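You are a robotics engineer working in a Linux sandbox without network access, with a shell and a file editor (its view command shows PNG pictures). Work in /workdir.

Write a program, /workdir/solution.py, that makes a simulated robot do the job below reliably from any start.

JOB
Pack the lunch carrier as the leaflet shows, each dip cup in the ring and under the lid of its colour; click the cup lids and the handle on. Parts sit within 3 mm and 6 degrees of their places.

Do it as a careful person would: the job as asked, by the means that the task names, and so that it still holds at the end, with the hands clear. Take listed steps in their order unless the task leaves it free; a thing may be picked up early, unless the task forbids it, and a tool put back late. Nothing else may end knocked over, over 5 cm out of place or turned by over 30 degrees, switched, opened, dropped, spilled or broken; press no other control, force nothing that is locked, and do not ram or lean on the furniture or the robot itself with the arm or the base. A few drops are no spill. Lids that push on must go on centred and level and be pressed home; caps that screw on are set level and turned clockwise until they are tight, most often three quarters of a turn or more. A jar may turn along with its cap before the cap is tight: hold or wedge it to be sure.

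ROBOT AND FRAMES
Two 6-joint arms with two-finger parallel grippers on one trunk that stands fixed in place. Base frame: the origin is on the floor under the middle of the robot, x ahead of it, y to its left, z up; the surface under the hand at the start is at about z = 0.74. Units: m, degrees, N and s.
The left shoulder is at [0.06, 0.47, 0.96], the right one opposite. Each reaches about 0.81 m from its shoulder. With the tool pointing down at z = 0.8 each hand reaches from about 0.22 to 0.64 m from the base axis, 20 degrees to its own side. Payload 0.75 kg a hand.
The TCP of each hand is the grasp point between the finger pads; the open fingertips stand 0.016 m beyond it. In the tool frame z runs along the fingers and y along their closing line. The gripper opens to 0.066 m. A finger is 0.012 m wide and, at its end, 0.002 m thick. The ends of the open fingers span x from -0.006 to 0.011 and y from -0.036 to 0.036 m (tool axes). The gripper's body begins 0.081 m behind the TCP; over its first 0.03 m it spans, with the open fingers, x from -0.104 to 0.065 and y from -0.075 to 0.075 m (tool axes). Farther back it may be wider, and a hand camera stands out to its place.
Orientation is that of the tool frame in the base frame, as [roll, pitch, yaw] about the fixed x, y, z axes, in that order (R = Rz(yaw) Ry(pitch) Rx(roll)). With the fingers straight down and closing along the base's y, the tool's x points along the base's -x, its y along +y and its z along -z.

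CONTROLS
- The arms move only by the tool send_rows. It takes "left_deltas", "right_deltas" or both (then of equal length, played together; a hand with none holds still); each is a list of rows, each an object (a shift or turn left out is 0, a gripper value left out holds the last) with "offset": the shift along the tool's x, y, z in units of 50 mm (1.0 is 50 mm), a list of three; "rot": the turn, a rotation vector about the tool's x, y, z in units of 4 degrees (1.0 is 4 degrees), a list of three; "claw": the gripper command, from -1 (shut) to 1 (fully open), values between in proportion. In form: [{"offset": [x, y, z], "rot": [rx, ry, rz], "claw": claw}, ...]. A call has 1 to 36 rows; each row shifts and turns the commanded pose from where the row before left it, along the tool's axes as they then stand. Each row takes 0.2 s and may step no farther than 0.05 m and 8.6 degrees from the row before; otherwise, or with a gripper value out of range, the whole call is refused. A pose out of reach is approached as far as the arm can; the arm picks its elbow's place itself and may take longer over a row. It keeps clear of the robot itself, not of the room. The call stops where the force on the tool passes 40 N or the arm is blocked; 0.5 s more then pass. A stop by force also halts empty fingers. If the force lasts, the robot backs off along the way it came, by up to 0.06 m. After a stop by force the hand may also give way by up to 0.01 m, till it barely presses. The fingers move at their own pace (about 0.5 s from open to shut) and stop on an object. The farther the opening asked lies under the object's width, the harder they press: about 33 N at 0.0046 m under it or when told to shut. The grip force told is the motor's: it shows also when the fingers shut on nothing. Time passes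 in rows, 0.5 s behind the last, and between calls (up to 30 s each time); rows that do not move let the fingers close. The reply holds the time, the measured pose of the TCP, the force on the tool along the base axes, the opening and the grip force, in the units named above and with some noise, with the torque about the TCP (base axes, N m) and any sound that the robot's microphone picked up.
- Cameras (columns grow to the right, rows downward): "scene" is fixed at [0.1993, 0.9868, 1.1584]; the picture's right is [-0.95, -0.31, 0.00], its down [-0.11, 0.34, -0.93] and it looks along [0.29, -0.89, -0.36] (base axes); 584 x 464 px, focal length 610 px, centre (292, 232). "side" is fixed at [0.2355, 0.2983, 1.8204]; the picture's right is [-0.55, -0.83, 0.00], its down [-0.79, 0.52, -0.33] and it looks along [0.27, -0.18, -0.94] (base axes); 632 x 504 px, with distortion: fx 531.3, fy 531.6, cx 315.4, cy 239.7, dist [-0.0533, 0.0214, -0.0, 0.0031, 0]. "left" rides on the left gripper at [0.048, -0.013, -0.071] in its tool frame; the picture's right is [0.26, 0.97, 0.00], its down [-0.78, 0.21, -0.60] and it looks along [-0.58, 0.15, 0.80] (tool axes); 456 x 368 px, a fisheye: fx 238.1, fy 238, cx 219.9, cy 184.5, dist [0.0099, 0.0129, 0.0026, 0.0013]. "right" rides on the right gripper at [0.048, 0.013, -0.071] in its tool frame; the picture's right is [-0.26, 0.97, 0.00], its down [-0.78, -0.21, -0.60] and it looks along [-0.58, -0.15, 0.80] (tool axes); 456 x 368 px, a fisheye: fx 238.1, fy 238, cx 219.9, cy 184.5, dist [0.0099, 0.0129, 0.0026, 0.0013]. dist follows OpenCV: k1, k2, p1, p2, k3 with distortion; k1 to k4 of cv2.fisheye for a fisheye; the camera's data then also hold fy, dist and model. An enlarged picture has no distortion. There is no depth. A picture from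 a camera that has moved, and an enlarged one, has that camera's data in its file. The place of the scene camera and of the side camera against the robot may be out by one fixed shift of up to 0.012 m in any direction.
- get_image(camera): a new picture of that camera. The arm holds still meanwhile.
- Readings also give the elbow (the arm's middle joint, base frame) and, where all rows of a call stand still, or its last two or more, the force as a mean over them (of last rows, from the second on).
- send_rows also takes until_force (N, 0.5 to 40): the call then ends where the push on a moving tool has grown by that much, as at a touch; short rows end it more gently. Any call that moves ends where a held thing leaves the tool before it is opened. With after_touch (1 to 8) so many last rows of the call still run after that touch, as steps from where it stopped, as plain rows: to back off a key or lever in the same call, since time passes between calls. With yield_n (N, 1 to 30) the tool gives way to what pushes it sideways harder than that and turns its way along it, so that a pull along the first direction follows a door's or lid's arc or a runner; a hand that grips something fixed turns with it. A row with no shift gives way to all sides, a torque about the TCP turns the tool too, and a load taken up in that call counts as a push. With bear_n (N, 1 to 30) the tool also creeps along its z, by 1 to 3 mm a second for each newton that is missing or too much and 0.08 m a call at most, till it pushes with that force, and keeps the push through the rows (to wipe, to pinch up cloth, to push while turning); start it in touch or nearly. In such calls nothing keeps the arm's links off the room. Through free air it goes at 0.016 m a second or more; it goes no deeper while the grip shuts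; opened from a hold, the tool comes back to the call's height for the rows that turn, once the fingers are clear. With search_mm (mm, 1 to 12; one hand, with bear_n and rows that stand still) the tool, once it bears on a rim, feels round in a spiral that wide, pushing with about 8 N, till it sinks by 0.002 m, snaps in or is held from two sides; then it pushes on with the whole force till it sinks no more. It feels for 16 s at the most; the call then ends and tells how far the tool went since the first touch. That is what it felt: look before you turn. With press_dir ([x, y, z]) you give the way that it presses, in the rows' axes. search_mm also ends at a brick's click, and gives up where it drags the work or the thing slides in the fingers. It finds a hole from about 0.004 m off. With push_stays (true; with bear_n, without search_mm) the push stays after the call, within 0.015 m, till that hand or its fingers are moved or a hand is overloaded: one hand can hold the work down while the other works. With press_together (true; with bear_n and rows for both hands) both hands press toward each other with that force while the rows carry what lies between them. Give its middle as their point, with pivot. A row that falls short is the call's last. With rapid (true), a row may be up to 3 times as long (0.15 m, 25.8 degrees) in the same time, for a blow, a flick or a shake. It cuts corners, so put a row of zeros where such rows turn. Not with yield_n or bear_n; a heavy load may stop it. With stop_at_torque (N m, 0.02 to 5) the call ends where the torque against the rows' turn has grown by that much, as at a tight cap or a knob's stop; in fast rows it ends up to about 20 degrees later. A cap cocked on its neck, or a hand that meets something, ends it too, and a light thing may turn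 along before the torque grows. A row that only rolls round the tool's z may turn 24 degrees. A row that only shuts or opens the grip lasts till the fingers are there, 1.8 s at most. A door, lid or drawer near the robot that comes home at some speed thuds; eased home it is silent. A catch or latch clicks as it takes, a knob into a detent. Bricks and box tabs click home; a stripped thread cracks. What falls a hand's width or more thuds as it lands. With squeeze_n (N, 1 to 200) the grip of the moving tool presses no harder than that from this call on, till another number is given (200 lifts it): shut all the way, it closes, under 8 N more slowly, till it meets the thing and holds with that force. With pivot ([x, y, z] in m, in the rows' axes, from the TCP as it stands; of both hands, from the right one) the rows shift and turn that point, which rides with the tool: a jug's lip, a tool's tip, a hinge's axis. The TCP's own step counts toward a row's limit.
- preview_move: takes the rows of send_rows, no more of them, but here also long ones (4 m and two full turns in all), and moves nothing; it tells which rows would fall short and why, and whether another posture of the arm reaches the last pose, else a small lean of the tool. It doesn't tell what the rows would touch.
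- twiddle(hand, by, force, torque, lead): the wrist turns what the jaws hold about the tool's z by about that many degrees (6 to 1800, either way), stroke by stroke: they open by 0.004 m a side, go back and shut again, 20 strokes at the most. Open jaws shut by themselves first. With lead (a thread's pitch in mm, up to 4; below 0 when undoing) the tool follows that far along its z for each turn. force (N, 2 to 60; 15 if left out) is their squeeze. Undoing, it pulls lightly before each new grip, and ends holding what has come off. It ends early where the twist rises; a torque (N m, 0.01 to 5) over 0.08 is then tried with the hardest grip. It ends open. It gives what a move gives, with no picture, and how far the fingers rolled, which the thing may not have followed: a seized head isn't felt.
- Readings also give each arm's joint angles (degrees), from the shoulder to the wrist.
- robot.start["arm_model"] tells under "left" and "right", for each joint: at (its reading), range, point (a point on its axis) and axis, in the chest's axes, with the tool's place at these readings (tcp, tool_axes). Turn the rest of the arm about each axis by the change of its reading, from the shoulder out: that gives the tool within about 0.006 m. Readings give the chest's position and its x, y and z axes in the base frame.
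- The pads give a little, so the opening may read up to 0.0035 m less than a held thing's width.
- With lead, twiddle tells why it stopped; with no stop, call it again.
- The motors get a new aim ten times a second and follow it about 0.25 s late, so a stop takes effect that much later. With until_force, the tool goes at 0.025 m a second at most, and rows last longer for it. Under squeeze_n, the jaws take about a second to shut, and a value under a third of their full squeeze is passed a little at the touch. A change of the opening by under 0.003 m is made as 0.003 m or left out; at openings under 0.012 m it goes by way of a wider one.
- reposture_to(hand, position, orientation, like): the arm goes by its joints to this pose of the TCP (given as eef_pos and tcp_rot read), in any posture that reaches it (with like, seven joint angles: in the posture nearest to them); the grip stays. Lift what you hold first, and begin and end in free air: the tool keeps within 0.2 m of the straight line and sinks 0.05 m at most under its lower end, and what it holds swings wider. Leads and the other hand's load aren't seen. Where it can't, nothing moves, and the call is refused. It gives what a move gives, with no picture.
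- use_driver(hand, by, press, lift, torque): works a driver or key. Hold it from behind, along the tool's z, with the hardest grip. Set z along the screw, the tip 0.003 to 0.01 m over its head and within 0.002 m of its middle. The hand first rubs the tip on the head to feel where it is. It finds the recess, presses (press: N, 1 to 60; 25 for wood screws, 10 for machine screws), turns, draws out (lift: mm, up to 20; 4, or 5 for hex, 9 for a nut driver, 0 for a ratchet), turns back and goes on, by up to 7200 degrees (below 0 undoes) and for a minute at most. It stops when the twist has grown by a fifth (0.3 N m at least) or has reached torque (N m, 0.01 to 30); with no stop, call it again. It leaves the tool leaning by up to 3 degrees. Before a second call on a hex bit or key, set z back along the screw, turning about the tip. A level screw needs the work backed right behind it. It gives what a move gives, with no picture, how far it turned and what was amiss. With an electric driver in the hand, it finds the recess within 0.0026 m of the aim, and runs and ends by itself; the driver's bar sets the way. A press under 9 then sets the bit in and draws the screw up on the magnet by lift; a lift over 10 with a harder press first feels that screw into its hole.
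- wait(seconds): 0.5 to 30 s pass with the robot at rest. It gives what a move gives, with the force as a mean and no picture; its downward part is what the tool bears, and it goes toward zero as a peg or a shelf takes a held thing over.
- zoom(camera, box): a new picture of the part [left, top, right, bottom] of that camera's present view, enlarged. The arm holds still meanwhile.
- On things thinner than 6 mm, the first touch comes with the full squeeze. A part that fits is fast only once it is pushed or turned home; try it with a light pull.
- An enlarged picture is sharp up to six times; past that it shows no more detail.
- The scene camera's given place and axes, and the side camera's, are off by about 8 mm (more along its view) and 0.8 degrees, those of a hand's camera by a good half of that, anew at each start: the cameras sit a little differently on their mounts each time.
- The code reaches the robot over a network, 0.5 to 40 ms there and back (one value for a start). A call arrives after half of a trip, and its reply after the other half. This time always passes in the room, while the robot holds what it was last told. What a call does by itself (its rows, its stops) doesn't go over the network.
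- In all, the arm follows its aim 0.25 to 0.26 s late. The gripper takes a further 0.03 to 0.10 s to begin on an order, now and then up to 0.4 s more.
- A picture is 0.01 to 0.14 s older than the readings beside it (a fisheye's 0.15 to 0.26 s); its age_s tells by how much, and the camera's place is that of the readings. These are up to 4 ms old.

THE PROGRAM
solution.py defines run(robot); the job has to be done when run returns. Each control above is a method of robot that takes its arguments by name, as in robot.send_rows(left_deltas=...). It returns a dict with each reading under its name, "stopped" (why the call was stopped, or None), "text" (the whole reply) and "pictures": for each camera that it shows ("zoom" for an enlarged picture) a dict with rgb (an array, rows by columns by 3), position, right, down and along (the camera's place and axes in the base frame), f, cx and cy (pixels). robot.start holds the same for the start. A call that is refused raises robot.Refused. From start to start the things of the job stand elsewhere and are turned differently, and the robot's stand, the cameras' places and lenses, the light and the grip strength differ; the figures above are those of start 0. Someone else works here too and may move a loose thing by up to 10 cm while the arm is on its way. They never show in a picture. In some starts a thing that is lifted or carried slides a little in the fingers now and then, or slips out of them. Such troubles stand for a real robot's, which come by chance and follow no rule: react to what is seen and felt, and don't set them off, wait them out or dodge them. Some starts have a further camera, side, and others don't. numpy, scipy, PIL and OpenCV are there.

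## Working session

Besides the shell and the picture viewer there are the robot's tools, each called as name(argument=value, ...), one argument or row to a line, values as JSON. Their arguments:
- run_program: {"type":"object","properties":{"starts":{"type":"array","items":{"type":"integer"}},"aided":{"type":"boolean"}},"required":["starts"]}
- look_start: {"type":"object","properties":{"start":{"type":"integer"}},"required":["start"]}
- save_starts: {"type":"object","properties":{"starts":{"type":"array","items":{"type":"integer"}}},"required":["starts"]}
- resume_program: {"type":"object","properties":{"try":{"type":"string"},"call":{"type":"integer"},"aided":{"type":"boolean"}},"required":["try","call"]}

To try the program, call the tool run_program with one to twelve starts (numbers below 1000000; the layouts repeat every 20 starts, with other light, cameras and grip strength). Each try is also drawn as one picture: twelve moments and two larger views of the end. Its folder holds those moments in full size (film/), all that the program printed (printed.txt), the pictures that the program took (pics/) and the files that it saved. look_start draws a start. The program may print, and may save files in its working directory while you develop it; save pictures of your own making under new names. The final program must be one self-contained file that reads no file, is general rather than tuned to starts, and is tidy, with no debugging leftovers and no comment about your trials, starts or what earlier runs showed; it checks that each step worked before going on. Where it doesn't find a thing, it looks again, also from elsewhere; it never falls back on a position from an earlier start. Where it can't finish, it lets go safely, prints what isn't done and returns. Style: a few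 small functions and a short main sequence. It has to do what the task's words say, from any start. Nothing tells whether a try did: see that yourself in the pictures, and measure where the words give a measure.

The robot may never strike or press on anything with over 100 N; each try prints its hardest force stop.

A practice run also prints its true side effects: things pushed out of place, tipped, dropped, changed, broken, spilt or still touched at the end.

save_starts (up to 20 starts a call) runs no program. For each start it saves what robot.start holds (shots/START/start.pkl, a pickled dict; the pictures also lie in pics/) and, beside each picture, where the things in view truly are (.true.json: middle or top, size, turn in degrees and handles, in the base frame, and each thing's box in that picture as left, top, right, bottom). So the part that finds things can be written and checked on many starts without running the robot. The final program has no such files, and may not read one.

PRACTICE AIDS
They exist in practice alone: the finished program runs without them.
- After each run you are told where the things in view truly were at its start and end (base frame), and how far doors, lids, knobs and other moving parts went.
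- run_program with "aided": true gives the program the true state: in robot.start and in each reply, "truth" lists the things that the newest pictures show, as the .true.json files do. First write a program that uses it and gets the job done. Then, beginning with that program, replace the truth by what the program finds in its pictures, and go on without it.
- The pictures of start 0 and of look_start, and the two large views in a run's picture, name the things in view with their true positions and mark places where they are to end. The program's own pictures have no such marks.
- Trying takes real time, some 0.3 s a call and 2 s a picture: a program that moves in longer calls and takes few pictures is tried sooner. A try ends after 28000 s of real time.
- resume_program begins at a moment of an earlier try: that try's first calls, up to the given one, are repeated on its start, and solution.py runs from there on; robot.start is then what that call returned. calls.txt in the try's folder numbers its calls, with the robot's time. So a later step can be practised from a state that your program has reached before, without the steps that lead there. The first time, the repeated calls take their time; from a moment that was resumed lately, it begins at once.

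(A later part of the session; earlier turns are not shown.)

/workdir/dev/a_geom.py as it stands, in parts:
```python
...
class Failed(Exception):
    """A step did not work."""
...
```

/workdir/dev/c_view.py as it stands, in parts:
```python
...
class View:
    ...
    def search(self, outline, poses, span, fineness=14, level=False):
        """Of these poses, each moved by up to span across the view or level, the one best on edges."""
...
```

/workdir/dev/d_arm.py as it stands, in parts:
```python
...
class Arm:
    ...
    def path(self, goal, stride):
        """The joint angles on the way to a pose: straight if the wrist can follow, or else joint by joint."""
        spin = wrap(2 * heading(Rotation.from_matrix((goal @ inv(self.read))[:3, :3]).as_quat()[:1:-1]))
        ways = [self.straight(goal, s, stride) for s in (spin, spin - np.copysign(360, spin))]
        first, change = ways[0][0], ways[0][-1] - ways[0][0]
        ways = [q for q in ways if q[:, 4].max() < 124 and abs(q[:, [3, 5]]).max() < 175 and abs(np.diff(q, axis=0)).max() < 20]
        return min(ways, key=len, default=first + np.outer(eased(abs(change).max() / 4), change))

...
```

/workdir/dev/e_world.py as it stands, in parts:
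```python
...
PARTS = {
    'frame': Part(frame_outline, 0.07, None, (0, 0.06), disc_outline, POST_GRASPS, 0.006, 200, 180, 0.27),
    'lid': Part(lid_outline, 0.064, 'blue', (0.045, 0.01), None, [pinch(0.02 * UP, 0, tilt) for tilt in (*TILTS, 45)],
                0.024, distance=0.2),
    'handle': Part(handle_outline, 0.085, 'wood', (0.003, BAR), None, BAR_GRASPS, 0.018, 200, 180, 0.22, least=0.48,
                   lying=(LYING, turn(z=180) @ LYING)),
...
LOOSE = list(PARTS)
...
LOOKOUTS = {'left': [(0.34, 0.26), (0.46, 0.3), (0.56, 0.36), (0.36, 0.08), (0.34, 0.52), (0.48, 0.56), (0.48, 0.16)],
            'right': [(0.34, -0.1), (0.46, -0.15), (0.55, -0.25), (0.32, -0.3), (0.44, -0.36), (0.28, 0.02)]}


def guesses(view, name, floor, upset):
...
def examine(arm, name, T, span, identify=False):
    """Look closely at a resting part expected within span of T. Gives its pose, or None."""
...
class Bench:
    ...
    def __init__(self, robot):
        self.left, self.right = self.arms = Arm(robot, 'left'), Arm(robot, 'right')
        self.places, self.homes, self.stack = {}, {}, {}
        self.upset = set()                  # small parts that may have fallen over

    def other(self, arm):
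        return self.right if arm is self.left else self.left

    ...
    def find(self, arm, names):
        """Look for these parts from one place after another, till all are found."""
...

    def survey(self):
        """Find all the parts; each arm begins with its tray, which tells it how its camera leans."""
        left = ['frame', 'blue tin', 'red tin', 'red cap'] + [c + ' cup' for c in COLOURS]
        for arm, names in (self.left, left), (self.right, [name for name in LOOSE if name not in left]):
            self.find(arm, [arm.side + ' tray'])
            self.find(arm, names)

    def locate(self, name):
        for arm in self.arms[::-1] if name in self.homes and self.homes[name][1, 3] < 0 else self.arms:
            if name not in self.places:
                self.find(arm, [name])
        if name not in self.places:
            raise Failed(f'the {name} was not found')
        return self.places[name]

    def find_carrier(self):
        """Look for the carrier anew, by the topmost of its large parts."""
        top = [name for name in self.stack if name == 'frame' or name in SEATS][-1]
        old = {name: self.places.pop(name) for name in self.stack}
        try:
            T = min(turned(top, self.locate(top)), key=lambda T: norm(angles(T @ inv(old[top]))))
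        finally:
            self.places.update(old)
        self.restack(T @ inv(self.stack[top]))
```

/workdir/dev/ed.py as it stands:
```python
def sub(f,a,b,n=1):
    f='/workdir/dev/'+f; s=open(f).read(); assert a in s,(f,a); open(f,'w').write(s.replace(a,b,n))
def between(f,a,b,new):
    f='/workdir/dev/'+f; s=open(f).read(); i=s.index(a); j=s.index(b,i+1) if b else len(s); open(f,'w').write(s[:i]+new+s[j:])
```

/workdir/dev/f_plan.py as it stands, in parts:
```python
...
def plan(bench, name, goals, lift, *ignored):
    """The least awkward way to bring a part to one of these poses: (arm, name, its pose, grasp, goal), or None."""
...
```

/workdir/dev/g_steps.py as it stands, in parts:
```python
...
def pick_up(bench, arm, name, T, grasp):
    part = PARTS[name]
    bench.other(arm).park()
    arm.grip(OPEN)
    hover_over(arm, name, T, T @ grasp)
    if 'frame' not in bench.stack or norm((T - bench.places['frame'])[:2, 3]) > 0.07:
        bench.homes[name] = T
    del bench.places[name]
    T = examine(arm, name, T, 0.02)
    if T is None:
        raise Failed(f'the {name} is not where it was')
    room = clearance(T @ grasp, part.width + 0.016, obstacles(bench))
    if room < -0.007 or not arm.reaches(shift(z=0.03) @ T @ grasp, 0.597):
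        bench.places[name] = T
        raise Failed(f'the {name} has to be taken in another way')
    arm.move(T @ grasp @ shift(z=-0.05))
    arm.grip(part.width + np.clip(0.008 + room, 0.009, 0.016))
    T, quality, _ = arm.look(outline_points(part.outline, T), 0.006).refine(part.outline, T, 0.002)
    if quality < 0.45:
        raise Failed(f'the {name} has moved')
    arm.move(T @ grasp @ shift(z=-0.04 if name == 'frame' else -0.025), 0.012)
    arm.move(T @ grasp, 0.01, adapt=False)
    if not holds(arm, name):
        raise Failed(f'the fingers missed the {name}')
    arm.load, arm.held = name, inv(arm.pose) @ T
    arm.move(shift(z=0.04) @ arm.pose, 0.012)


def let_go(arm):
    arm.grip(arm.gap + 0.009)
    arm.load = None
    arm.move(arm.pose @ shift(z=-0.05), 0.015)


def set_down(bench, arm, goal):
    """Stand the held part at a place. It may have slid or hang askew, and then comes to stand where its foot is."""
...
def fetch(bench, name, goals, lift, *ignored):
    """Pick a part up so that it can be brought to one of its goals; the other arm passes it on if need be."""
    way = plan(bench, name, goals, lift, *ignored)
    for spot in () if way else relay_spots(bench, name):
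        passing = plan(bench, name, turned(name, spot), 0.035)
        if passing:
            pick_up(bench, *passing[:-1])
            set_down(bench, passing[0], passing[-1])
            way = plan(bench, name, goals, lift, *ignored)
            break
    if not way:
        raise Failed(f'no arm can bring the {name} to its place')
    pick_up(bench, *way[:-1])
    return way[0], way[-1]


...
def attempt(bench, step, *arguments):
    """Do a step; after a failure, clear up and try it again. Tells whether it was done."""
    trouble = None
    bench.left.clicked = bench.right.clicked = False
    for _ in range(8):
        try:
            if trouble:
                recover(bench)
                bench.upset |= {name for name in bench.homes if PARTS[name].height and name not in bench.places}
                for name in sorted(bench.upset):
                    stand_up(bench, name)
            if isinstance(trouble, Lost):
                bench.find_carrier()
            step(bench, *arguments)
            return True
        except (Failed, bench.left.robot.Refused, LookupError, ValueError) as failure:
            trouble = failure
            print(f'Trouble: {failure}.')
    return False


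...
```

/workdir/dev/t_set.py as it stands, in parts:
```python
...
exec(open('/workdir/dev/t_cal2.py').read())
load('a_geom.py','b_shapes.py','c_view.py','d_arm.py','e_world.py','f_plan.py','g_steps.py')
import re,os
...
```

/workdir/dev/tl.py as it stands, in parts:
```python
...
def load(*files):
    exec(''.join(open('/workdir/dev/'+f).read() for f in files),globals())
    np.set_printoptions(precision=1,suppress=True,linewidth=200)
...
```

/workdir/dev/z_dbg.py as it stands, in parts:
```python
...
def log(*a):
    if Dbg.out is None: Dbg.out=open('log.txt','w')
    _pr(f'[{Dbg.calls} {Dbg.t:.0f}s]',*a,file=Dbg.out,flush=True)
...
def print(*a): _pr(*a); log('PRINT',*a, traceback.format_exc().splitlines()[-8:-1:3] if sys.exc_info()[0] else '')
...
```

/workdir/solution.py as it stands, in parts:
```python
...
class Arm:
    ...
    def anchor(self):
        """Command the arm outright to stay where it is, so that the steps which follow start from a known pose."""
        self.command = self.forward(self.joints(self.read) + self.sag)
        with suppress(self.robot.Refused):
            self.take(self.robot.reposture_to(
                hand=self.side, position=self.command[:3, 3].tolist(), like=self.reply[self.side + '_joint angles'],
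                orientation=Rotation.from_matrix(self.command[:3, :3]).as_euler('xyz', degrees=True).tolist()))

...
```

View /tmp/m.png

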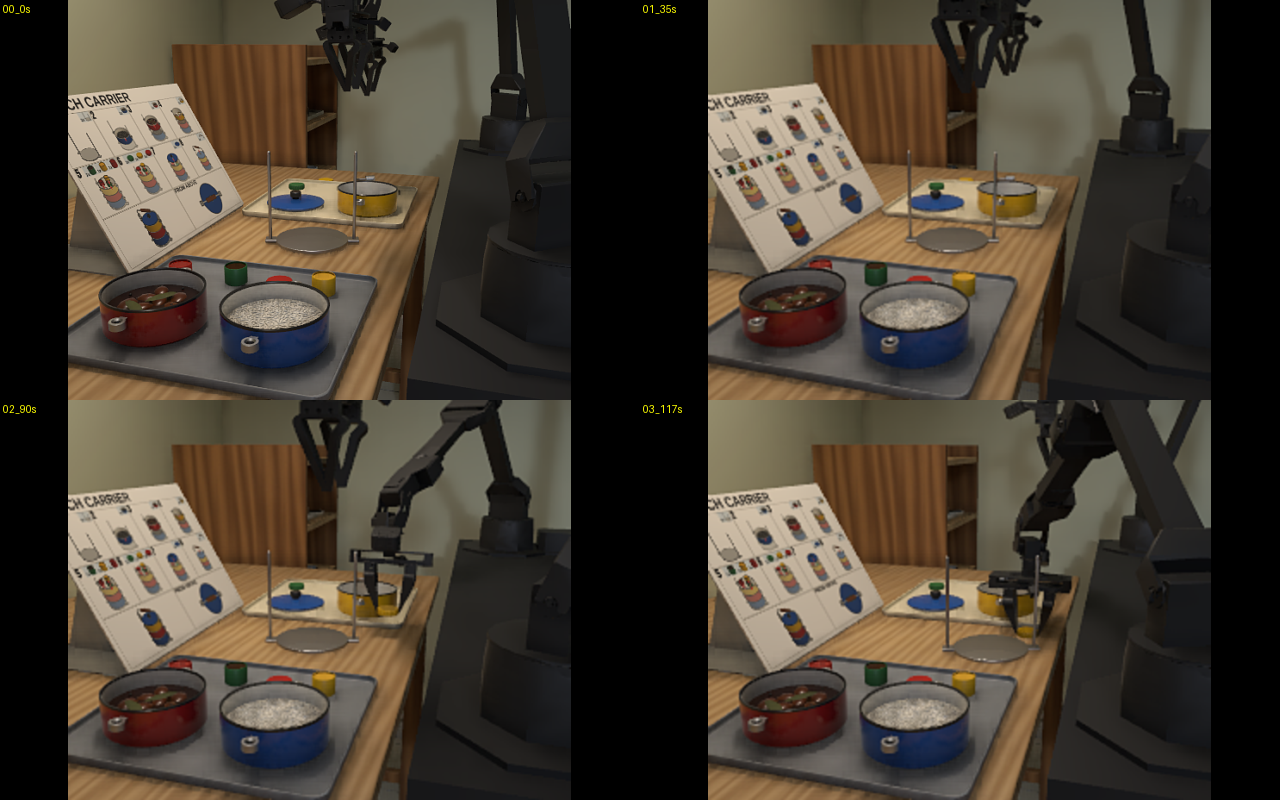

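```bash
cd /workdir; cat > /tmp/mv.py <<'E'
import glob,re,numpy as np,os
for d in sorted(glob.glob('runs/03[4-9]_*')+glob.glob('runs/04[05]_*')):
    if not os.path.exists(d+'/log.txt'): continue
    first={}; picked=set(); cur=None; said=set()
    for l in open(d+'/log.txt'):
        m=re.search(r'^\[(\d+) (\d+)s\].*fit#(\d+) (\S+) (.*?) q .*\| true \[([^\]]*)\] yaw (\S+)',l)
        if m:
            name=m[5]; p=np.array(m[6].split(),float)
            if name in picked or 'ring' in name: continue
            if name in first and np.hypot(*(p-first[name][0])[:2])>8 and name not in said:
                print(d[5:],name,'moved',first[name][0],'->',p,'yaw',first[name][2],m[7],'between',first[name][1],m[2],m[4]); said.add(name)
            first[name]=(p,m[2],m[7])
            if m[4].startswith('pick_up'): picked.add(name)
E
python /tmp/mv.py; ls runs/045_start55/; cat runs/045_start55/printed.txt
```

```text
034_start0 green cap moved [ 673. -237.  749.] -> [ 619. -212.  749.] yaw -16.0 -16.0 between 25 144 examine<pick_up
034_start2 yellow cap moved [ 595. -238.  749.] -> [ 606. -210.  749.] yaw -90.0 -90.0 between 96 98 pick_up<fetch
034_start5 frame moved [465. 112. 824.] -> [457.  50. 824.] yaw 12.0 11.0 between 14 207 examine<pick_up
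035_start11 frame moved [434. 233. 824.] -> [339. 215. 824.] yaw -3.0 -4.0 between 238 242 pick_up<fetch
035_start7 green cap moved [ 605. -265.  749.] -> [ 519. -241.  749.] yaw -90.0 -89.0 between 176 178 pick_up<fetch
037_start23 green cap moved [ 568. -298.  749.] -> [ 562. -238.  749.] yaw -79.0 -78.0 between 25 160 examine<pick_up
037_start25 green cap moved [ 649. -292.  749.] -> [ 659. -239.  749.] yaw 93.0 95.0 between 164 167 pick_up<fetch
039_start29 red cap moved [447. 335. 749.] -> [414. 410. 749.] yaw -90.0 -84.0 between 617 620 pick_up<fetch
039_start38 lid moved [ 500. -184.  759.] -> [ 447. -175.  759.] yaw 80.0 81.0 between 756 759 pick_up<fetch
040_start40 yellow cup moved [386. 337. 757.] -> [422. 399. 757.] yaw 89.0 89.0 between 475 478 pick_up<fetch
040_start41 yellow tin moved [ 333. -108.  769.] -> [ 373. -140.  769.] yaw -84.0 -85.0 between 41 395 examine<pick_up
040_start49 red cup moved [556. 348. 757.] -> [591. 421. 757.] yaw 36.0 36.0 between 495 497 pick_up<fetch
045_start50 yellow tin moved [400. -45. 769.] -> [402. -83. 769.] yaw -90.0 -90.0 between 386 389 pick_up<fetch
045_start51 frame moved [433. 233. 824.] -> [386. 200. 824.] yaw -3.0 0.0 between 225 229 pick_up<fetch
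045_start55 frame moved [409.  72. 824.] -> [295.  92. 824.] yaw 16.0 46.0 between 11 424 examine<pick_up
calls.txt
f0001.jpg
f0002.jpg
f0003.jpg
f0004.jpg
f0005.jpg
f0006.jpg
f0007.jpg
f0008.jpg
f0009.jpg
f0010.jpg
f0011.jpg
f0012.jpg
f0013.jpg
f0014.jpg
f0015.jpg
f0016.jpg
f0017.jpg
f0018.jpg
f0019.jpg
f0020.jpg
f0021.jpg
f0022.jpg
f0023.jpg
f0024.jpg
f0025.jpg
f0026.jpg
f0027.jpg
f0028.jpg
f0029.jpg
f0030.jpg
f0031.jpg
f0032.jpg
f0033.jpg
f0034.jpg
f0035.jpg
f0036.jpg
f0037.jpg
f0038.jpg
f0039.jpg
f0040.jpg
f0041.jpg
f0042.jpg
f0043.jpg
f0044.jpg
f0045.jpg
f0046.jpg
f0047.jpg
f0048.jpg
f0049.jpg
f0050.jpg
f0051.jpg
f0052.jpg
f0053.jpg
f0054.jpg
f0055.jpg
f0056.jpg
f0057.jpg
f0058.jpg
f0059.jpg
f0060.jpg
f0061.jpg
f0062.jpg
f0063.jpg
f0064.jpg
f0065.jpg
f0066.jpg
f0067.jpg
f0068.jpg
f0069.jpg
f0070.jpg
f0071.jpg
f0072.jpg
f0073.jpg
f0074.jpg
f0075.jpg
f0076.jpg
f0077.jpg
f0078.jpg
f0079.jpg
f0080.jpg
f0081.jpg
f0082.jpg
f0083.jpg
f0084.jpg
f0085.jpg
f0086.jpg
f0087.jpg
f0088.jpg
f0089.jpg
f0090.jpg
f0091.jpg
f0092.jpg
f0093.jpg
f0094.jpg
f0095.jpg
f0096.jpg
f0097.jpg
f0098.jpg
f0099.jpg
f0100.jpg
f0101.jpg
f0102.jpg
f0103.jpg
f0104.jpg
f0105.jpg
f0106.jpg
f0107.jpg
f0108.jpg
f0109.jpg
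f0110.jpg
f0111.jpg
f0112.jpg
f0113.jpg
f0114.jpg
f0115.jpg
f0116.jpg
f0117.jpg
f0118.jpg
f0119.jpg
f0120.jpg
f0121.jpg
f0122.jpg
f0123.jpg
f0124.jpg
f0125.jpg
f0126.jpg
f0127.jpg
f0128.jpg
f0129.jpg
f0130.jpg
f0131.jpg
f0132.jpg
f0133.jpg
f0134.jpg
f0135.jpg
f0136.jpg
f0137.jpg
f0138.jpg
f0139.jpg
f0140.jpg
f0141.jpg
f0142.jpg
f0143.jpg
f0144.jpg
f0145.jpg
f0146.jpg
f0147.jpg
f0148.jpg
f0149.jpg
f0150.jpg
f0151.jpg
f0152.jpg
f0153.jpg
f0154.jpg
f0155.jpg
f0156.jpg
f0157.jpg
f0158.jpg
f0159.jpg
f0160.jpg
f0161.jpg
f0162.jpg
f0163.jpg
f0164.jpg
f0165.jpg
f0166.jpg
f0167.jpg
f0168.jpg
f0169.jpg
f0170.jpg
f0171.jpg
f0172.jpg
f0173.jpg
f0174.jpg
f0175.jpg
f0176.jpg
f0177.jpg
f0178.jpg
f0179.jpg
f0180.jpg
f0181.jpg
f0182.jpg
f0183.jpg
f0184.jpg
f0185.jpg
f0186.jpg
f0187.jpg
f0188.jpg
f0189.jpg
f0190.jpg
f0191.jpg
f0192.jpg
film
film.png
fits.pkl
log.txt
moves.pkl
pics
printed.txt
solution.py
state0.pkl
state1.pkl
state10.pkl
state11.pkl
state12.pkl
state13.pkl
state2.pkl
state3.pkl
state4.pkl
state5.pkl
state6.pkl
state7.pkl
state8.pkl
state9.pkl
wr.pkl
Trouble: the left arm stopped: stopped in row 6 (left hand): the force on the tool passed its limit at 40 N (the readings are from after the stop); the commanded pose is now the measured one.
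Trouble: the left arm stopped: stopped in row 6 (left hand): the force on the tool passed its limit at 40 N (the readings are from after the stop); the commanded pose is now the measured one.
Trouble: the left arm stopped: stopped in row 8 (left hand): the force on the tool passed its limit at 40 N (the readings are from after the stop); the commanded pose is now the measured one.
Trouble: the left arm stopped: stopped in row 3 (left hand): the force on the tool passed its limit at 41 N (the readings are from after the stop); the commanded pose is now the measured one.
Trouble: the left arm stopped: stopped in row 7 (left hand): the force on the tool passed its limit at 47 N (the readings are from after the stop); the commanded pose is now the measured one.
Trouble: the left arm stopped: stopped in row 3 (left hand): the force on the tool passed its limit at 40 N (the readings are from after the stop); the commanded pose is now the measured one.
Trouble: the frame is not where it was.
```

```bash
cd /workdir; cat > /tmp/mv2.py <<'E'
import glob,re,numpy as np,os,collections
R=collections.defaultdict(list)
for d in sorted(glob.glob('runs/039_*')+glob.glob('runs/04[05]_*')):
    for l in open(d+'/log.txt'):
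        m=re.search(r'^\[(\d+) .* move (.) (\S+) to \[([^\]]*)\] miss \[([^\]]*)\] (\S+)deg .* F \[([^\]]*)\]',l)
        if m: R[m[3]].append((d[5:],int(m[1]),np.array(m[4].split(),float),np.array(m[5].split(),float),float(m[6]),np.array(m[7].split(),float)))
for k,v in R.items():
    z=np.array([r[3][2] for r in v]); xy=np.array([np.hypot(*r[3][:2]) for r in v]); F=np.array([r[5][2] for r in v])
    print(k,len(v),'z',np.percentile(z,[0,1,50,99,100]).round(1),'xy',np.percentile(xy,[50,99,100]).round(1),'Fz',np.percentile(F,[50,99,100]).round())
    for r in v:
        if r[3][2]>9 and k not in('settle','press'): print('     ',r[0],r[1],r[2].round(),r[3],r[4],r[5])
E
python /tmp/mv2.py
```

```text
park 810 z [-16.3  -8.8   2.3   9.4  25.3] xy [ 1.6 11.3 23.8] Fz [2. 5. 6.]
      039_start36 225 [ 300.  380. 1050.] [-3.3  0.3  9.9] 1.9 [ 9.2 -5.3  3.2]
      040_start41 282 [ 300. -380. 1050.] [-0.7  1.   9.1] 1.5 [9.3 4.2 3.4]
      040_start42 104 [ 300. -380. 1050.] [-0.4 -1.3  9.2] 1.7 [8.7 4.5 3.3]
      040_start44 287 [ 365.  112. 1020.] [-1.3  8.7 16.4] 2.4 [-0.4  0.5 -7.4]
      040_start44 437 [ 429.  316. 1020.] [ 8.6  7.  18.8] 3.8 [ 0.1 -0.3 -7.6]
      040_start44 525 [ 417.  301. 1020.] [ 6.3  7.2 14.6] 4.3 [ 0.  -1.2 -7.3]
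      040_start44 556 [ 381.  291. 1020.] [-1.5  6.7  9.5] 2.6 [ 0.8 -0.9 -7.7]
      040_start44 578 [ 373.  276. 1020.] [ 0.4 -5.9 25.3] 1.6 [ 1.   0.1 -7.2]
      040_start48 62 [ 300. -380. 1050.] [-1.5  0.7  9.8] 2.2 [7.3 3.  2.6]
      040_start48 106 [ 300. -380. 1050.] [-0.6 -1.3  9.1] 1.5 [7.4 4.6 2.7]
      045_start54 59 [ 300. -380. 1050.] [-2.3 -0.7  9.4] 2.2 [8.  3.7 3.3]
      045_start55 172 [ 300.  380. 1050.] [ 0.9  5.3 11. ] 1.4 [-1.1  0.1 -4.6]
find 320 z [-8.5 -5.7  0.4 11.1 20.1] xy [ 1.3 22.8 25.5] Fz [-7.  6.  7.]
      040_start44 188 [ 340.  260. 1050.] [-3.9 12.8  9.4] 2.6 [-8.3  6.4 -6.2]
      040_start44 453 [ 340.  260. 1050.] [-3.8 11.2 11.2] 1.4 [-7.6  6.5 -7. ]
      040_start44 470 [ 340.  260. 1050.] [ 0.5 10.3 14.4] 4.5 [-7.3  7.3 -6.2]
      040_start44 558 [ 340.  260. 1050.] [-4.2  5.9 10.6] 2.5 [-7.6  7.3 -6.9]
      040_start44 580 [ 340.  260. 1050.] [-2.3 -2.8 20.1] 0.9 [-7.8  7.3 -5.2]
      040_start44 583 [ 460.  300. 1050.] [-3.2 -1.6 19.2] 1.0 [-13.3   5.   -7.6]
hover_over 1423 z [-19.  -11.6   0.2   6.9  27.2] xy [ 1.3  8.8 25. ] Fz [-3.  6. 26.]
      039_start24 505 [ 311. -347. 1020.] [-2.6  0.   9.2] 1.8 [8.2 4.4 1.9]
      040_start44 247 [ 364.  111. 1020.] [-3.5 11.  10.7] 1.3 [-0.1  0.7 -7.2]
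      040_start44 440 [ 406.  313. 1020.] [ 8.7  2.5 12.7] 3.7 [-8.7  4.8 -3.2]
      040_start44 528 [ 388.  295. 1020.] [7.9 1.5 9.1] 3.4 [-7.6  6.6 -3.7]
      045_start55 119 [270.  25. 824.] [-0.8 -5.2 12. ] 1.3 [-3.7 -0.5 20.7]
      045_start55 143 [271.  16. 822.] [ 0.2 -7.  14.7] 1.8 [-2.1  0.3 16.6]
      045_start55 167 [271.  15. 822.] [ 0.3 -0.1 15.8] 0.3 [ 0.9  3.7 -0.2]
      045_start55 177 [271.  15. 822.] [ 0.9 -9.4 14.8] 2.1 [-1.5 -2.1 18.2]
      045_start55 223 [270.  10. 822.] [ -0.1 -12.2  27.2] 3.4 [-4.9 -2.  25.7]
pick_up 1978 z [-24.3 -14.9  -0.2   5.2  70.6] xy [ 1.3 17.6 36. ] Fz [ 4.  9. 36.]
      040_start44 480 [381. 295. 796.] [ 28.3 -22.2  11.1] 5.5 [-7.4  5.5  3.7]
      040_start44 572 [376. 290. 773.] [ 23.3 -15.   14.5] 6.4 [ 5.1 -7.5 32.7]
      040_start44 593 [382. 285. 800.] [14.7 -8.1 12.2] 1.2 [-8.9  4.   3.5]
      045_start52 248 [576. 446. 780.] [ 7.7  2.9 13.2] 2.0 [-4.2  0.  10.6]
      045_start52 316 [559. 439. 763.] [ 5.8  7.4 10.3] 1.6 [ 5.4  8.3 14.2]
      045_start55 121 [262.  15. 804.] [ -2.2 -17.5  33.3] 4.7 [-10.9  12.3  33.3]
      045_start55 124 [270.  11. 782.] [ -4.8 -18.6  58.4] 6.2 [ 0.9 -0.3  1. ]
      045_start55 145 [264.  18. 803.] [  0.5 -18.2  33.3] 5.0 [-1.  -7.9 34.1]
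      045_start55 148 [271.  12. 781.] [ -1.5 -21.1  57.3] 6.7 [ 1.8 -3.7  2. ]
      045_start55 179 [262.  17. 803.] [  4.6 -19.6  34.5] 5.3 [ 0.7 -2.4  1.3]
      045_start55 200 [273.   8. 806.] [ 1.  -9.7 19.3] 2.4 [  4.2 -11.9  18.8]
      045_start55 203 [278.   5. 782.] [  1.3 -21.8  45.1] 5.8 [-9.2 10.3 35.6]
      045_start55 204 [283.   4. 758.] [ -3.6 -22.4  70.6] 6.9 [-1.1  2.4  0. ]
      045_start55 225 [259.   9. 804.] [  6.3 -16.9  45.5] 5.6 [ 0.  -1.2  2.3]
set_down 811 z [-45.2  -9.4   0.6   9.4  31.8] xy [  1.3  15.8 153.9] Fz [ 3. 20. 34.]
      040_start44 136 [283.  59. 882.] [-3.6 -5.5 17.5] 2.1 [-7.4  2.  20.9]
      040_start46 159 [219.  -5. 882.] [-4.6 -5.1  9.6] 1.2 [-1.3 -3.1 16.4]
      045_start51 55 [287. 128. 757.] [2.  1.8 9.7] 1.0 [ -4.8 -14.2  11. ]
      045_start51 99 [289. 125. 757.] [1.7 2.7 9.5] 1.0 [-1.8 -6.  13.1]
      045_start52 99 [566. 426. 760.] [ 7.5  0.1 26. ] 2.4 [-14.8   1.2  28.7]
      045_start52 143 [568. 429. 759.] [ 9.7 -1.1 26.8] 2.9 [-8.6  1.  34.1]
      045_start52 285 [558. 430. 761.] [ 5.2  0.1 14. ] 1.3 [-16.6  -1.5  20.6]
      045_start55 110 [282.   4. 778.] [-0.3 11.  13.3] 2.3 [ 2.4  7.1 14.3]
      045_start55 111 [282.   4. 758.] [ 3.4 15.5 31.8] 4.3 [-3.6 -2.8 28.6]
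let_go 555 z [-17.5 -11.3  -0.9   9.3  20.9] xy [ 1.2  8.9 22.8] Fz [-7.  1.  4.]
      039_start24 253 [335.   4. 933.] [1.7 0.5 9.3] 1.2 [-0.3 -0.3 -5.5]
      040_start44 242 [361. 121. 847.] [ 1.7 -9.1 14.2] 1.9 [ 0.9 -1.  -7.3]
      040_start44 284 [358. 117. 884.] [ 7.1 -5.  20.9] 2.6 [-0.5  1.  -7.5]
      040_start44 376 [385.  64. 914.] [ 0.9 -3.1 14.7] 1.3 [-0.4  0.6 -7. ]
      040_start44 978 [ 406. -109. 1048.] [-0.  -0.  12.6] 1.4 [-0.4  1.3 -5.4]
      040_start46 161 [218.   3. 936.] [ 1.5 -0.4  9.3] 1.1 [-1.   1.4 -7.4]
      045_start52 166 [320.  77. 929.] [ 2.2 -1.8 10.2] 1.5 [ 5.9 -9.6 -3. ]
lower_on 593 z [-41.5 -11.9  -0.5   7.5  24.3] xy [ 1.1 11.6 17. ] Fz [-0.  6.  9.]
      040_start44 153 [ 367.  120. 1020.] [-6.4 15.8 12.6] 2.9 [-9.9 12.3 -9.5]
      040_start44 203 [ 366.  122. 1020.] [-10.3  12.7  24.3] 3.8 [ -9.8  12.5 -10.7]
      040_start44 259 [ 357.  118. 1020.] [-3.1  9.6  9.1] 1.8 [-11.2  12.5 -10.2]
      040_start48 494 [ 309.  133. 1020.] [-2.   0.9 11.6] 1.4 [  7.4 -10.4   0. ]
      045_start50 501 [ 346.  176. 1020.] [1.4 2.3 9.1] 1.8 [ 8.5 -8.1 -0.4]
watch 251 z [-5.1 -3.4  0.   4.8  8.7] xy [1.1 4.6 5.5] Fz [-3.  6.  6.]
descend 1074 z [-16.3 -10.   -0.3   5.2  22.4] xy [ 0.8  6.7 12.1] Fz [ 3.  7. 20.]
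      040_start44 211 [359. 122. 945.] [-3.   1.6 17.6] 2.4 [-8.4  8.9 -4.8]
      040_start44 216 [359. 122. 924.] [ 3.3 -1.  14.9] 2.2 [-9.7 10.  -3.3]
      040_start44 489 [362.   7. 899.] [-1.6 -8.2 22.4] 2.4 [-8.1 10.8 -0.9]
      045_start53 335 [343. 144. 873.] [ 3.6 -5.6 10.1] 1.6 [ 4.9 -7.5 20.5]
centre_on 725 z [-11.4  -7.3   0.2  11.6  26.7] xy [ 1.3  8.3 19. ] Fz [ 2. 13. 31.]
      040_start44 339 [ 395.   70. 1020.] [-0.8  9.3 17.2] 4.4 [-12.2  17.1  -7.5]
      040_start44 366 [393.  73. 865.] [  4.1 -13.4  14.6] 2.8 [-8.8 13.4  0.5]
      040_start44 390 [ 458.  305. 1020.] [ 0.8  4.4 11.4] 2.3 [-0.2 -0.8 -7.1]
      040_start44 391 [ 351.   14. 1020.] [-11.2   4.4  14. ] 4.0 [-9.2 12.9 -5.7]
      040_start44 484 [ 423.  282. 1020.] [-1.7  7.   9.4] 2.4 [ 1.7 -0.4 -8.1]
      040_start44 485 [ 355.   16. 1020.] [-17.8   6.6  26.7] 4.2 [-9.7 12.5 -6.5]
      040_start44 512 [362.   6. 869.] [ 1.8 -3.   9.3] 1.2 [-0.8  5.2 15.1]
      040_start44 597 [ 393.  287. 1020.] [ 0.3 -1.3 11.6] 0.3 [-0.2  0.5 -6.8]
      045_start53 337 [343. 145. 864.] [ 3.7 -4.7 14.3] 2.4 [ 3.1 -7.2 29.4]
      045_start53 340 [343. 145. 861.] [ 4.7 -3.5 13.8] 2.4 [ 3.8 -3.  31. ]
      045_start53 343 [343. 145. 859.] [ 4.  -3.6 13.1] 2.2 [ 2.7 -2.3 29.9]
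press 440 z [-10.2  -5.   -0.1   3.5   6.9] xy [0.8 2.6 3. ] Fz [ 4. 10. 18.]
steer 188 z [-12.  -11.5  -2.4  16.   18.6] xy [1.2 7.6 9.3] Fz [-7. -5. -4.]
      040_start44 215 [352. 132. 940.] [ 0.7  2.9 15.5] 1.7 [  0.2  -0.8 -10.7]
      040_start44 218 [362. 121. 953.] [-1.1  3.6 13.4] 1.3 [ 2.9 -3.4 -8.2]
      040_start44 221 [354. 128. 936.] [-0.5  2.2 13.3] 1.0 [  0.5  -1.1 -11.6]
      040_start44 224 [361. 122. 944.] [-2.   3.7 11. ] 0.8 [ -0.2  -0.6 -10.3]
      040_start44 227 [353. 126. 932.] [-0.2  2.1 11.7] 1.0 [  0.5  -0.9 -10.7]
      040_start44 270 [350. 122. 931.] [ 2.7 -0.2 15. ] 1.8 [  0.3  -0.1 -11.4]
      040_start44 273 [352. 120. 934.] [ 2.1 -0.2 15.9] 1.7 [  0.5  -1.2 -12.8]
      040_start44 345 [398.  72. 904.] [ 3.3 -2.3 14.6] 1.7 [-0.3  1.2 -6.8]
      040_start44 351 [394.  70. 885.] [ 2.5 -4.4 13.9] 1.3 [-0.7  0.  -7.3]
      040_start44 354 [397.  74. 888.] [ 2.8 -6.  15.2] 1.3 [ 3.6 -6.1 -5.6]
      040_start44 357 [392.  72. 887.] [ 2.7 -5.2 14.8] 1.3 [ 0.2  0.6 -7.4]
      040_start44 360 [398.  74. 887.] [ 2.7 -4.8 13.9] 1.4 [-0.3 -2.2 -5.9]
      040_start44 363 [392.  72. 885.] [ 2.8 -5.3 14.4] 1.2 [-1.5  0.9 -7.3]
      040_start44 397 [352.  16. 900.] [-1.4 -8.1 15.2] 4.2 [ 0.6  0.9 -7. ]
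      040_start44 400 [356.  16. 905.] [ 1.1 -9.2 18.6] 4.2 [ 6.7 -6.3 -3.6]
      040_start44 403 [357.  15. 908.] [ 1.  -7.4 16.5] 3.6 [ 2.2 -2.5 -6.4]
      040_start44 406 [361.  17. 907.] [ 2.5 -6.3 15.9] 3.1 [-0.5 -0.1 -7.4]
      040_start44 409 [362.  18. 909.] [ 2.9 -5.8 15.3] 2.9 [ 1.1 -2.1 -6.5]
      040_start44 491 [361.  -1. 935.] [-3.8  0.2  9.7] 1.1 [-0.1  0.7 -7.2]
      040_start44 494 [353.  13. 906.] [ 0.  -2.4 10.2] 0.4 [-0.2  1.  -7.2]
      040_start44 497 [356.  11. 906.] [ 0.4 -2.2  9.9] 0.9 [ 0.1  0.2 -7.7]
recover 17 z [-68.6 -68.5  -5.5  15.9  17. ] xy [ 1.6 11.4 11.5] Fz [-7.  1.  1.]
      040_start44 428 [ 364.   16. 1020.] [ 5.3  9.9 17. ] 1.9 [ 4.  -5.9 -1.3]
      040_start44 516 [ 363.    2. 1020.] [ 0.7  8.4 10. ] 1.2 [ 0.3 -1.1 -7.3]
```

```bash
cd /workdir; grep -c "arm.anchor()" runs/040_start44/solution.py; awk -F'[][ ]' '$2>=322 && $2<=352' runs/045_start53/log.txt | cut -c1-210; cat runs/045_start53/printed.txt
```

```text
0
[322 543s]  move l steer to [345.  137.5 894.4] miss [-1.2  1.7 -7.8] 0.9deg q [   5.   81. -146.] F [ 0.2  0.2 -7.6] gap 33.1
[323 544s]  move l descend to [344.4 140.7 875.5] miss [ 0.6 -0.6  1.6] 0.5deg q [   1.   64. -143.] F [  6.6 -11.    4. ] gap 33.1
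[324 544s]   fit#93 track<descend yellow cup q 0.60 [344.6 137.3 845.9] yaw 92.1 lean [0.3 0.2] moved [ 0.1  1.9 -0. ] sd [0.1 0.2 0.3] | true [344. 130. 864.] yaw -5.0 tilt 14 foot [0.846, 0.881]
[324 544s]    MISS yellow cup h 10 [ 1.  -0.8  1.6] [-0.2  0.3 -0.2]
[325 546s]  move l steer to [345.  140.1 891.1] miss [-0.8  2.3 -6. ] 1.3deg q [   1.   67. -143.] F [ 1.1 -1.8 -7.2] gap 33.1
[326 547s]  move l descend to [344.3 138.9 875.5] miss [1.1 1.3 1.1] 0.2deg q [   1.   65. -143.] F [ 3.4 -2.4  7.6] gap 33.1
[327 547s]   fit#94 track<descend yellow cup q 0.57 [344.6 137.9 844.9] yaw 92.1 lean [0.1 0.2] moved [-0.3  0.4 -0.5] sd [0.1 0.2 0.3] | true [344. 130. 863.] yaw -5.0 tilt 15 foot [0.845, 0.881]
[327 547s]    MISS yellow cup h 10 [ 1.7 -0.8  0.6] [-0.2  0.1 -0.2]
[328 548s]  move l steer to [345.4 140.2 890.6] miss [-1.1  1.  -6.2] 1.1deg q [   1.   67. -143.] F [-0.3 -0.4 -6.8] gap 33.1
[329 549s]  move l descend to [344.7 138.5 876. ] miss [ 0.8  0.  -0.6] 0.3deg q [   1.   65. -143.] F [ 3.4 -1.7  9. ] gap 33.1
[330 549s]   fit#95 track<descend yellow cup q 0.55 [344.6 136.7 843.5] yaw 92.2 lean [-0.4  0.1] moved [ 0.   0.3 -0.2] sd [0.1 0.2 0.3] | true [344. 128. 862.] yaw -5.0 tilt 16 foot [0.844, 0.88]
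[330 549s]   fit#96 track<descend yellow cup q 0.70 [342.  138.9 844.7] yaw 96.2 lean [-11.4 -10.1] moved [0.3 0.2 0.2] sd [0.2 0.2 0.5] | true [344. 128. 862.] yaw -5.0 tilt 16 foot [0.844, 0.88]
[330 549s]    MISS yellow cup h 10 [2.8 1.8 0.5] [  9.2 -12.3   4.9]
[331 551s]  move l steer to [345.5 138.5 889.4] miss [-1.   0.7 -6.9] 0.9deg q [   1.   68. -143.] F [-0.6 -0.3 -6.8] gap 33.1
[332 553s]  move l descend to [342.4 142.1 874.6] miss [ 3.  -4.5  8.4] 1.9deg q [   0.   43. -139.] F [  7.7 -12.2   7.5] gap 32.9
[333 553s]   fit#97 track<descend yellow cup q 0.65 [346.8 129.3 854.1] yaw 93.1 lean [1.4 0.5] moved [-0.5 -1.6  1.2] sd [0.1 0.1 0.3] | true [345. 124. 874.] yaw -8.0 tilt 11 foot [0.856, 0.891]
[333 553s]    MISS yellow cup h 10 [-7.  -2.7  9.8] [-0.5  1.5  0.8]
[334 554s]  move l steer to [345.4 137.6 897. ] miss [-0.9  2.2 -9.5] 1.7deg q [   1.   46. -139.] F [ 1.4 -0.3 -5.7] gap 32.9
[335 556s]  move l descend to [342.8 143.8 873.4] miss [ 3.6 -5.6 10.1] 1.6deg q [   1.   43. -139.] F [ 4.9 -7.5 20.5] gap 32.9
[336 556s]   fit#98 track<descend yellow cup q 0.68 [347.4 129.  856.6] yaw 92.4 lean [1.3 1.1] moved [-0.6 -0.9  2.1] sd [0.1 0.1 0.3] | true [346. 124. 874.] yaw -9.0 tilt 11 foot [0.856, 0.891]
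[336 556s]    MISS yellow cup h 10 [-7.3 -3.3 12.3] [-1.1  1.4  0.2]
[337 557s]  move l centre_on to [343.4 144.7 864.4] miss [ 3.7 -4.7 14.3] 2.4deg q [   0.   41. -138.] F [ 3.1 -7.2 29.4] gap 32.9
[339 564s]   fit#99 track<centre_on yellow cup q 0.56 [350.2 131.9 847.8] yaw 92.4 lean [1.9 1.3] moved [ 0.6 -0.3 -0.8] sd [0.2 0.2 0.4] | true [347. 128. 869.] yaw -12.0 tilt 18 foot [0.848, 0.889]
[340 565s]  move l centre_on to [343.4 144.7 861.4] miss [ 4.7 -3.5 13.8] 2.4deg q [   1.   40. -139.] F [ 3.8 -3.  31. ] gap 32.7
[342 571s]   fit#100 track<centre_on yellow cup q 0.49 [347.5 133.4 846.5] yaw 92.9 lean [1.4 1.1] moved [-0.8  1.3  1.7] sd [0.2 0.3 0.4] | true [345. 127. 870.] yaw -12.0 tilt 17 foot [0.85, 0.889]
[342 571s]   fit#101 track<centre_on yellow cup q 0.74 [348.9 131.  852.7] yaw 96.7 lean [12.  10.4] moved [ 2.9 -2.9  7.6] sd [0.3 0.4 0.5] | true [345. 127. 870.] yaw -12.0 tilt 17 foot [0.85, 0.889]
[343 574s]  move l centre_on to [343.4 144.7 859.4] miss [ 4.  -3.6 13.1] 2.2deg q [   0.   40. -138.] F [ 2.7 -2.3 29.9] gap 32.7
[345 580s]   fit#102 track<centre_on yellow cup q 0.79 [350.2 131.6 851.1] yaw 96.2 lean [12.2 10.8] moved [0.5 0.9 1. ] sd [0.2 0.3 0.4] | true [345. 127. 870.] yaw -13.0 tilt 17 foot [0.85, 0.89]
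[345 580s] PRINT Trouble: the yellow cup does not slip into place. ['    arm, goal = centre_on(bench, name, ring_outline, ring_outline, 0)', '    settle(arm, arm, goal, 0.005)', "    raise Failed(f'the {arm.loa
[346 581s]    ANCHOR
[347 581s]  grip l (0,) gap 32.7 force 8.8
[348 586s]  move l recover to [ 347.3  141.3 1020. ] miss [  1.   -0.1 -12. ] 1.9deg q [   0.   67. -137.] F [ 2.2 -2.5 -4.8] gap 32.9
[349 588s]  move l set_down to [ 361.5  310.8 1020. ] miss [ -3.1   2.2 -11.4] 2.2deg q [ -1.  83. -93.] F [ 9.6 -5.3  0.8] gap 32.9
[350 590s]  move l set_down to [361.5 310.8 809.7] miss [-4.1  0.8 -6.5] 1.4deg q [ -1.  43. -93.] F [ 0.9 -1.2  4.3] gap 32.9
[351 590s]   fit#103 track<set_down yellow cup q 0.86 [353.7 304.3 786. ] yaw 75.1 lean [ 0.5 -1.6] moved [-0.3 -2.9  3.5] sd [0.2 0.3 0.3] | true [354. 301. 800.] yaw -36.0 tilt 2 foot [0.785, 0.814]
[352 591s]  move l set_down to [366.2 312.5 779.3] miss [ 1.1  0.4 -2.7] 0.4deg q [ -1.  38. -92.] F [-7.2  3.5  3.6] gap 32.9
Trouble: the yellow cup does not slip into place.
Trouble: the right arm stopped: stopped in row 6 (right hand): the held thing left the tool; the commanded pose is now the measured one.
```

```bash
cd /workdir/dev; cat ed.py; mkdir -p bak046; cp [a-g]_*.py z_dbg.py bak046/; python - <<'E'
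import pickle,glob
for f in sorted(glob.glob('/workdir/runs/04[05]_*/state1.pkl')):
    S=pickle.load(open(f,'rb')); print(f[14:-11],[round(a['finger_fit'],2) for a in S['arms']],S['calls'],end=' | ')
E
```

```text
def sub(f,a,b,n=1):
    f='/workdir/dev/'+f; s=open(f).read(); assert a in s,(f,a); open(f,'w').write(s.replace(a,b,n))
def between(f,a,b,new):
    f='/workdir/dev/'+f; s=open(f).read(); i=s.index(a); j=s.index(b,i+1) if b else len(s); open(f,'w').write(s[:i]+new+s[j:])
040_start40 [np.float64(0.84), np.float64(0.85)] 41 | 040_start41 [np.float64(0.85), np.float64(0.86)] 45 | 040_start42 [np.float64(0.84), np.float64(0.87)] 38 | 040_start43 [np.float64(0.82), np.float64(0.86)] 31 | 040_start44 [np.float64(0.85), np.float64(0.86)] 32 | 040_start45 [np.float64(0.86), np.float64(0.86)] 36 | 040_start46 [np.float64(0.84), np.float64(0.86)] 55 | 040_start47 [np.float64(0.84), np.float64(0.87)] 35 | 040_start48 [np.float64(0.83), np.float64(0.86)] 39 | 040_start49 [np.float64(0.81), np.float64(0.86)] 48 | 045_start50 [np.float64(0.84), np.float64(0.82)] 39 | 045_start51 [np.float64(0.82), np.float64(0.86)] 38 | 045_start52 [np.float64(0.85), np.float64(0.86)] 60 | 045_start53 [np.float64(0.83), np.float64(0.86)] 45 | 045_start54 [np.float64(0.84), np.float64(0.86)] 37 | 045_start55 [np.float64(0.86), np.float64(0.85)] 50 | 045_start56 [np.float64(0.86), np.float64(0.86)] 40 | 045_start57 [np.float64(0.84), np.float64(0.87)] 45 | 045_start58 [np.float64(0.82), np.float64(0.86)] 40 | 045_start59 [np.float64(0.84), np.float64(0.86)] 39 | 045_start60 [np.float64(0.82), np.float64(0.86)] 40 | 045_start61 [np.float64(0.85), np.float64(0.85)] 49 | 
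```

```bash
cd /workdir/dev; python - <<'E'
from ed import *
sub('e_world.py',"""        self.upset = set()                  # small parts that may have fallen over
""","""        self.upset = set()                  # small parts that may have fallen over
        self.finders = {name: self.right if name in RIGHT_FIRST else self.left for name in PARTS}
""")
sub('e_world.py',"""(0.44, -0.36), (0.28, 0.02)]}
""","""(0.44, -0.36), (0.28, 0.02)]}
RIGHT_FIRST = 'right tray', 'lid', 'handle', 'yellow tin', 'yellow cap', 'green cap'      # the right arm looks for these first
""")
between('e_world.py','    def survey(self):','    def find_carrier',
'''    def locate(self, name):
        for arm in self.finders[name], self.other(self.finders[name]):
            if name not in self.places:
                self.find(arm, [name])
        if name not in self.places:
            raise Failed(f'the {name} was not found')
        return self.places[name]

    def survey(self):
        """Find all that is not known. Each arm begins with its tray, which tells it how its camera leans."""
        for arm in self.arms:
            self.locate(arm.side + ' tray')
            missing = [name for name in LOOSE if name not in self.places and self.finders[name] is arm]
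            if missing:
                self.find(arm, missing)
        for name in LOOSE:
            self.locate(name)

    def aboard(self, T):
        """Whether a place is in or on the carrier."""
        return 'frame' in self.stack and norm((T - self.places['frame'])[:2, 3]) < 0.07

    def forget(self, *names):
        """Have these parts looked for anew, unless they are aboard."""
        for name in names:
            if name in self.places and not self.aboard(self.places[name]):
                self.finders[name] = self.left if self.places.pop(name)[1, 3] > 0 else self.right

''')
sub('g_steps.py',"""    if 'frame' not in bench.stack or norm((T - bench.places['frame'])[:2, 3]) > 0.07:
        bench.homes[name] = T
    del bench.places[name]
""","""    if not bench.aboard(T):
        bench.homes[name] = T
    bench.finders[name] = arm
    del bench.places[name]
""")
sub('g_steps.py',"""    let_go(arm)
    seen = examine(arm, name, goal, 0.025)
""","""    let_go(arm)
    bench.forget('frame')               # while it is loose, its tall posts are checked before every move
    seen = examine(arm, name, goal, 0.025)
""")
sub('g_steps.py',"""    way = plan(bench, name, goals, lift, *ignored)
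    for spot in""","""    bench.survey()
    way = plan(bench, name, goals, lift, *ignored)
    for spot in""")
sub('g_steps.py',"""            set_down(bench, passing[0], passing[-1])
""","""            set_down(bench, passing[0], passing[-1])
            bench.survey()
""")
sub('g_steps.py',"""    for _ in range(8):
        try:""","""    for count in range(8):
        try:""")
sub('g_steps.py',"""                bench.upset |= {name for name in bench.homes if PARTS[name].height and name not in bench.places}
""","""                bench.upset |= {name for name in bench.homes if PARTS[name].height and name not in bench.places}
            if count in (2, 5):
                bench.forget(*LOOSE)
            if trouble:
""")
E
sed -n '/^def attempt/,$p' g_steps.py; sed -n '/^def place_frame/,/^def watch/p' g_steps.py
```

```text
def attempt(bench, step, *arguments):
    """Do a step; after a failure, clear up and try it again. Tells whether it was done."""
    trouble = None
    bench.left.clicked = bench.right.clicked = False
    for count in range(8):
        try:
            if trouble:
                recover(bench)
                bench.upset |= {name for name in bench.homes if PARTS[name].height and name not in bench.places}
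            if count in (2, 5):
                bench.forget(*LOOSE)
            if trouble:
                for name in sorted(bench.upset):
                    stand_up(bench, name)
            if isinstance(trouble, Lost):
                bench.find_carrier()
            step(bench, *arguments)
            return True
        except (Failed, bench.left.robot.Refused, LookupError, ValueError) as failure:
            trouble = failure
            print(f'Trouble: {failure}.')
    return False


def run(robot):
    bench, todo = Bench(robot), list(STEPS)
    attempt(bench, Bench.survey)
    while todo and attempt(bench, STEPS[todo[0]], todo[0]):
        del todo[0]
    attempt(bench, recover)
    print('Not done: ' + ', '.join(todo) if todo else 'The carrier is packed.')
def place_frame(bench, name):
    """Pass the cups and their lids to the left arm, and stand the frame where both arms can work on it."""
    left, right, gap = bench.left, bench.right, layout(bench)[1]
    for small in [f'{c} {kind}' for kind in ('cup', 'cap') for c in COLOURS]:
        if bench.locate(small)[1, 3] < gap[1] + 0.11:
            cost = lambda spots: abs(reach(left, spots) - 0.42) + 5 * np.maximum(0, gap[1] + 0.19 - spots[:, 1])
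            carry(bench, small, free_spots(bench, small, 0.04, cost)[:1])
    cost = lambda spots: 4 * np.maximum(0, reach(left, spots) - 0.53) + reach(right, spots)
    goals = [T for T in free_spots(bench, name, 0.03, cost) if T[2, 3] == TABLE]
    for _ in range(3):
        miss = inv(goals[0]) @ bench.locate(name)
        if norm(miss[:2, 3]) < 0.02 and abs(wrap(heading(miss[:, 0]), 180)) < 12 and not askew(name, miss):
            bench.stack[name] = np.eye(4)
            return
        carry(bench, name, goals[:1])
    raise Failed('the frame does not come to stand between the arms')


def watch(bench, arm, goal):
```

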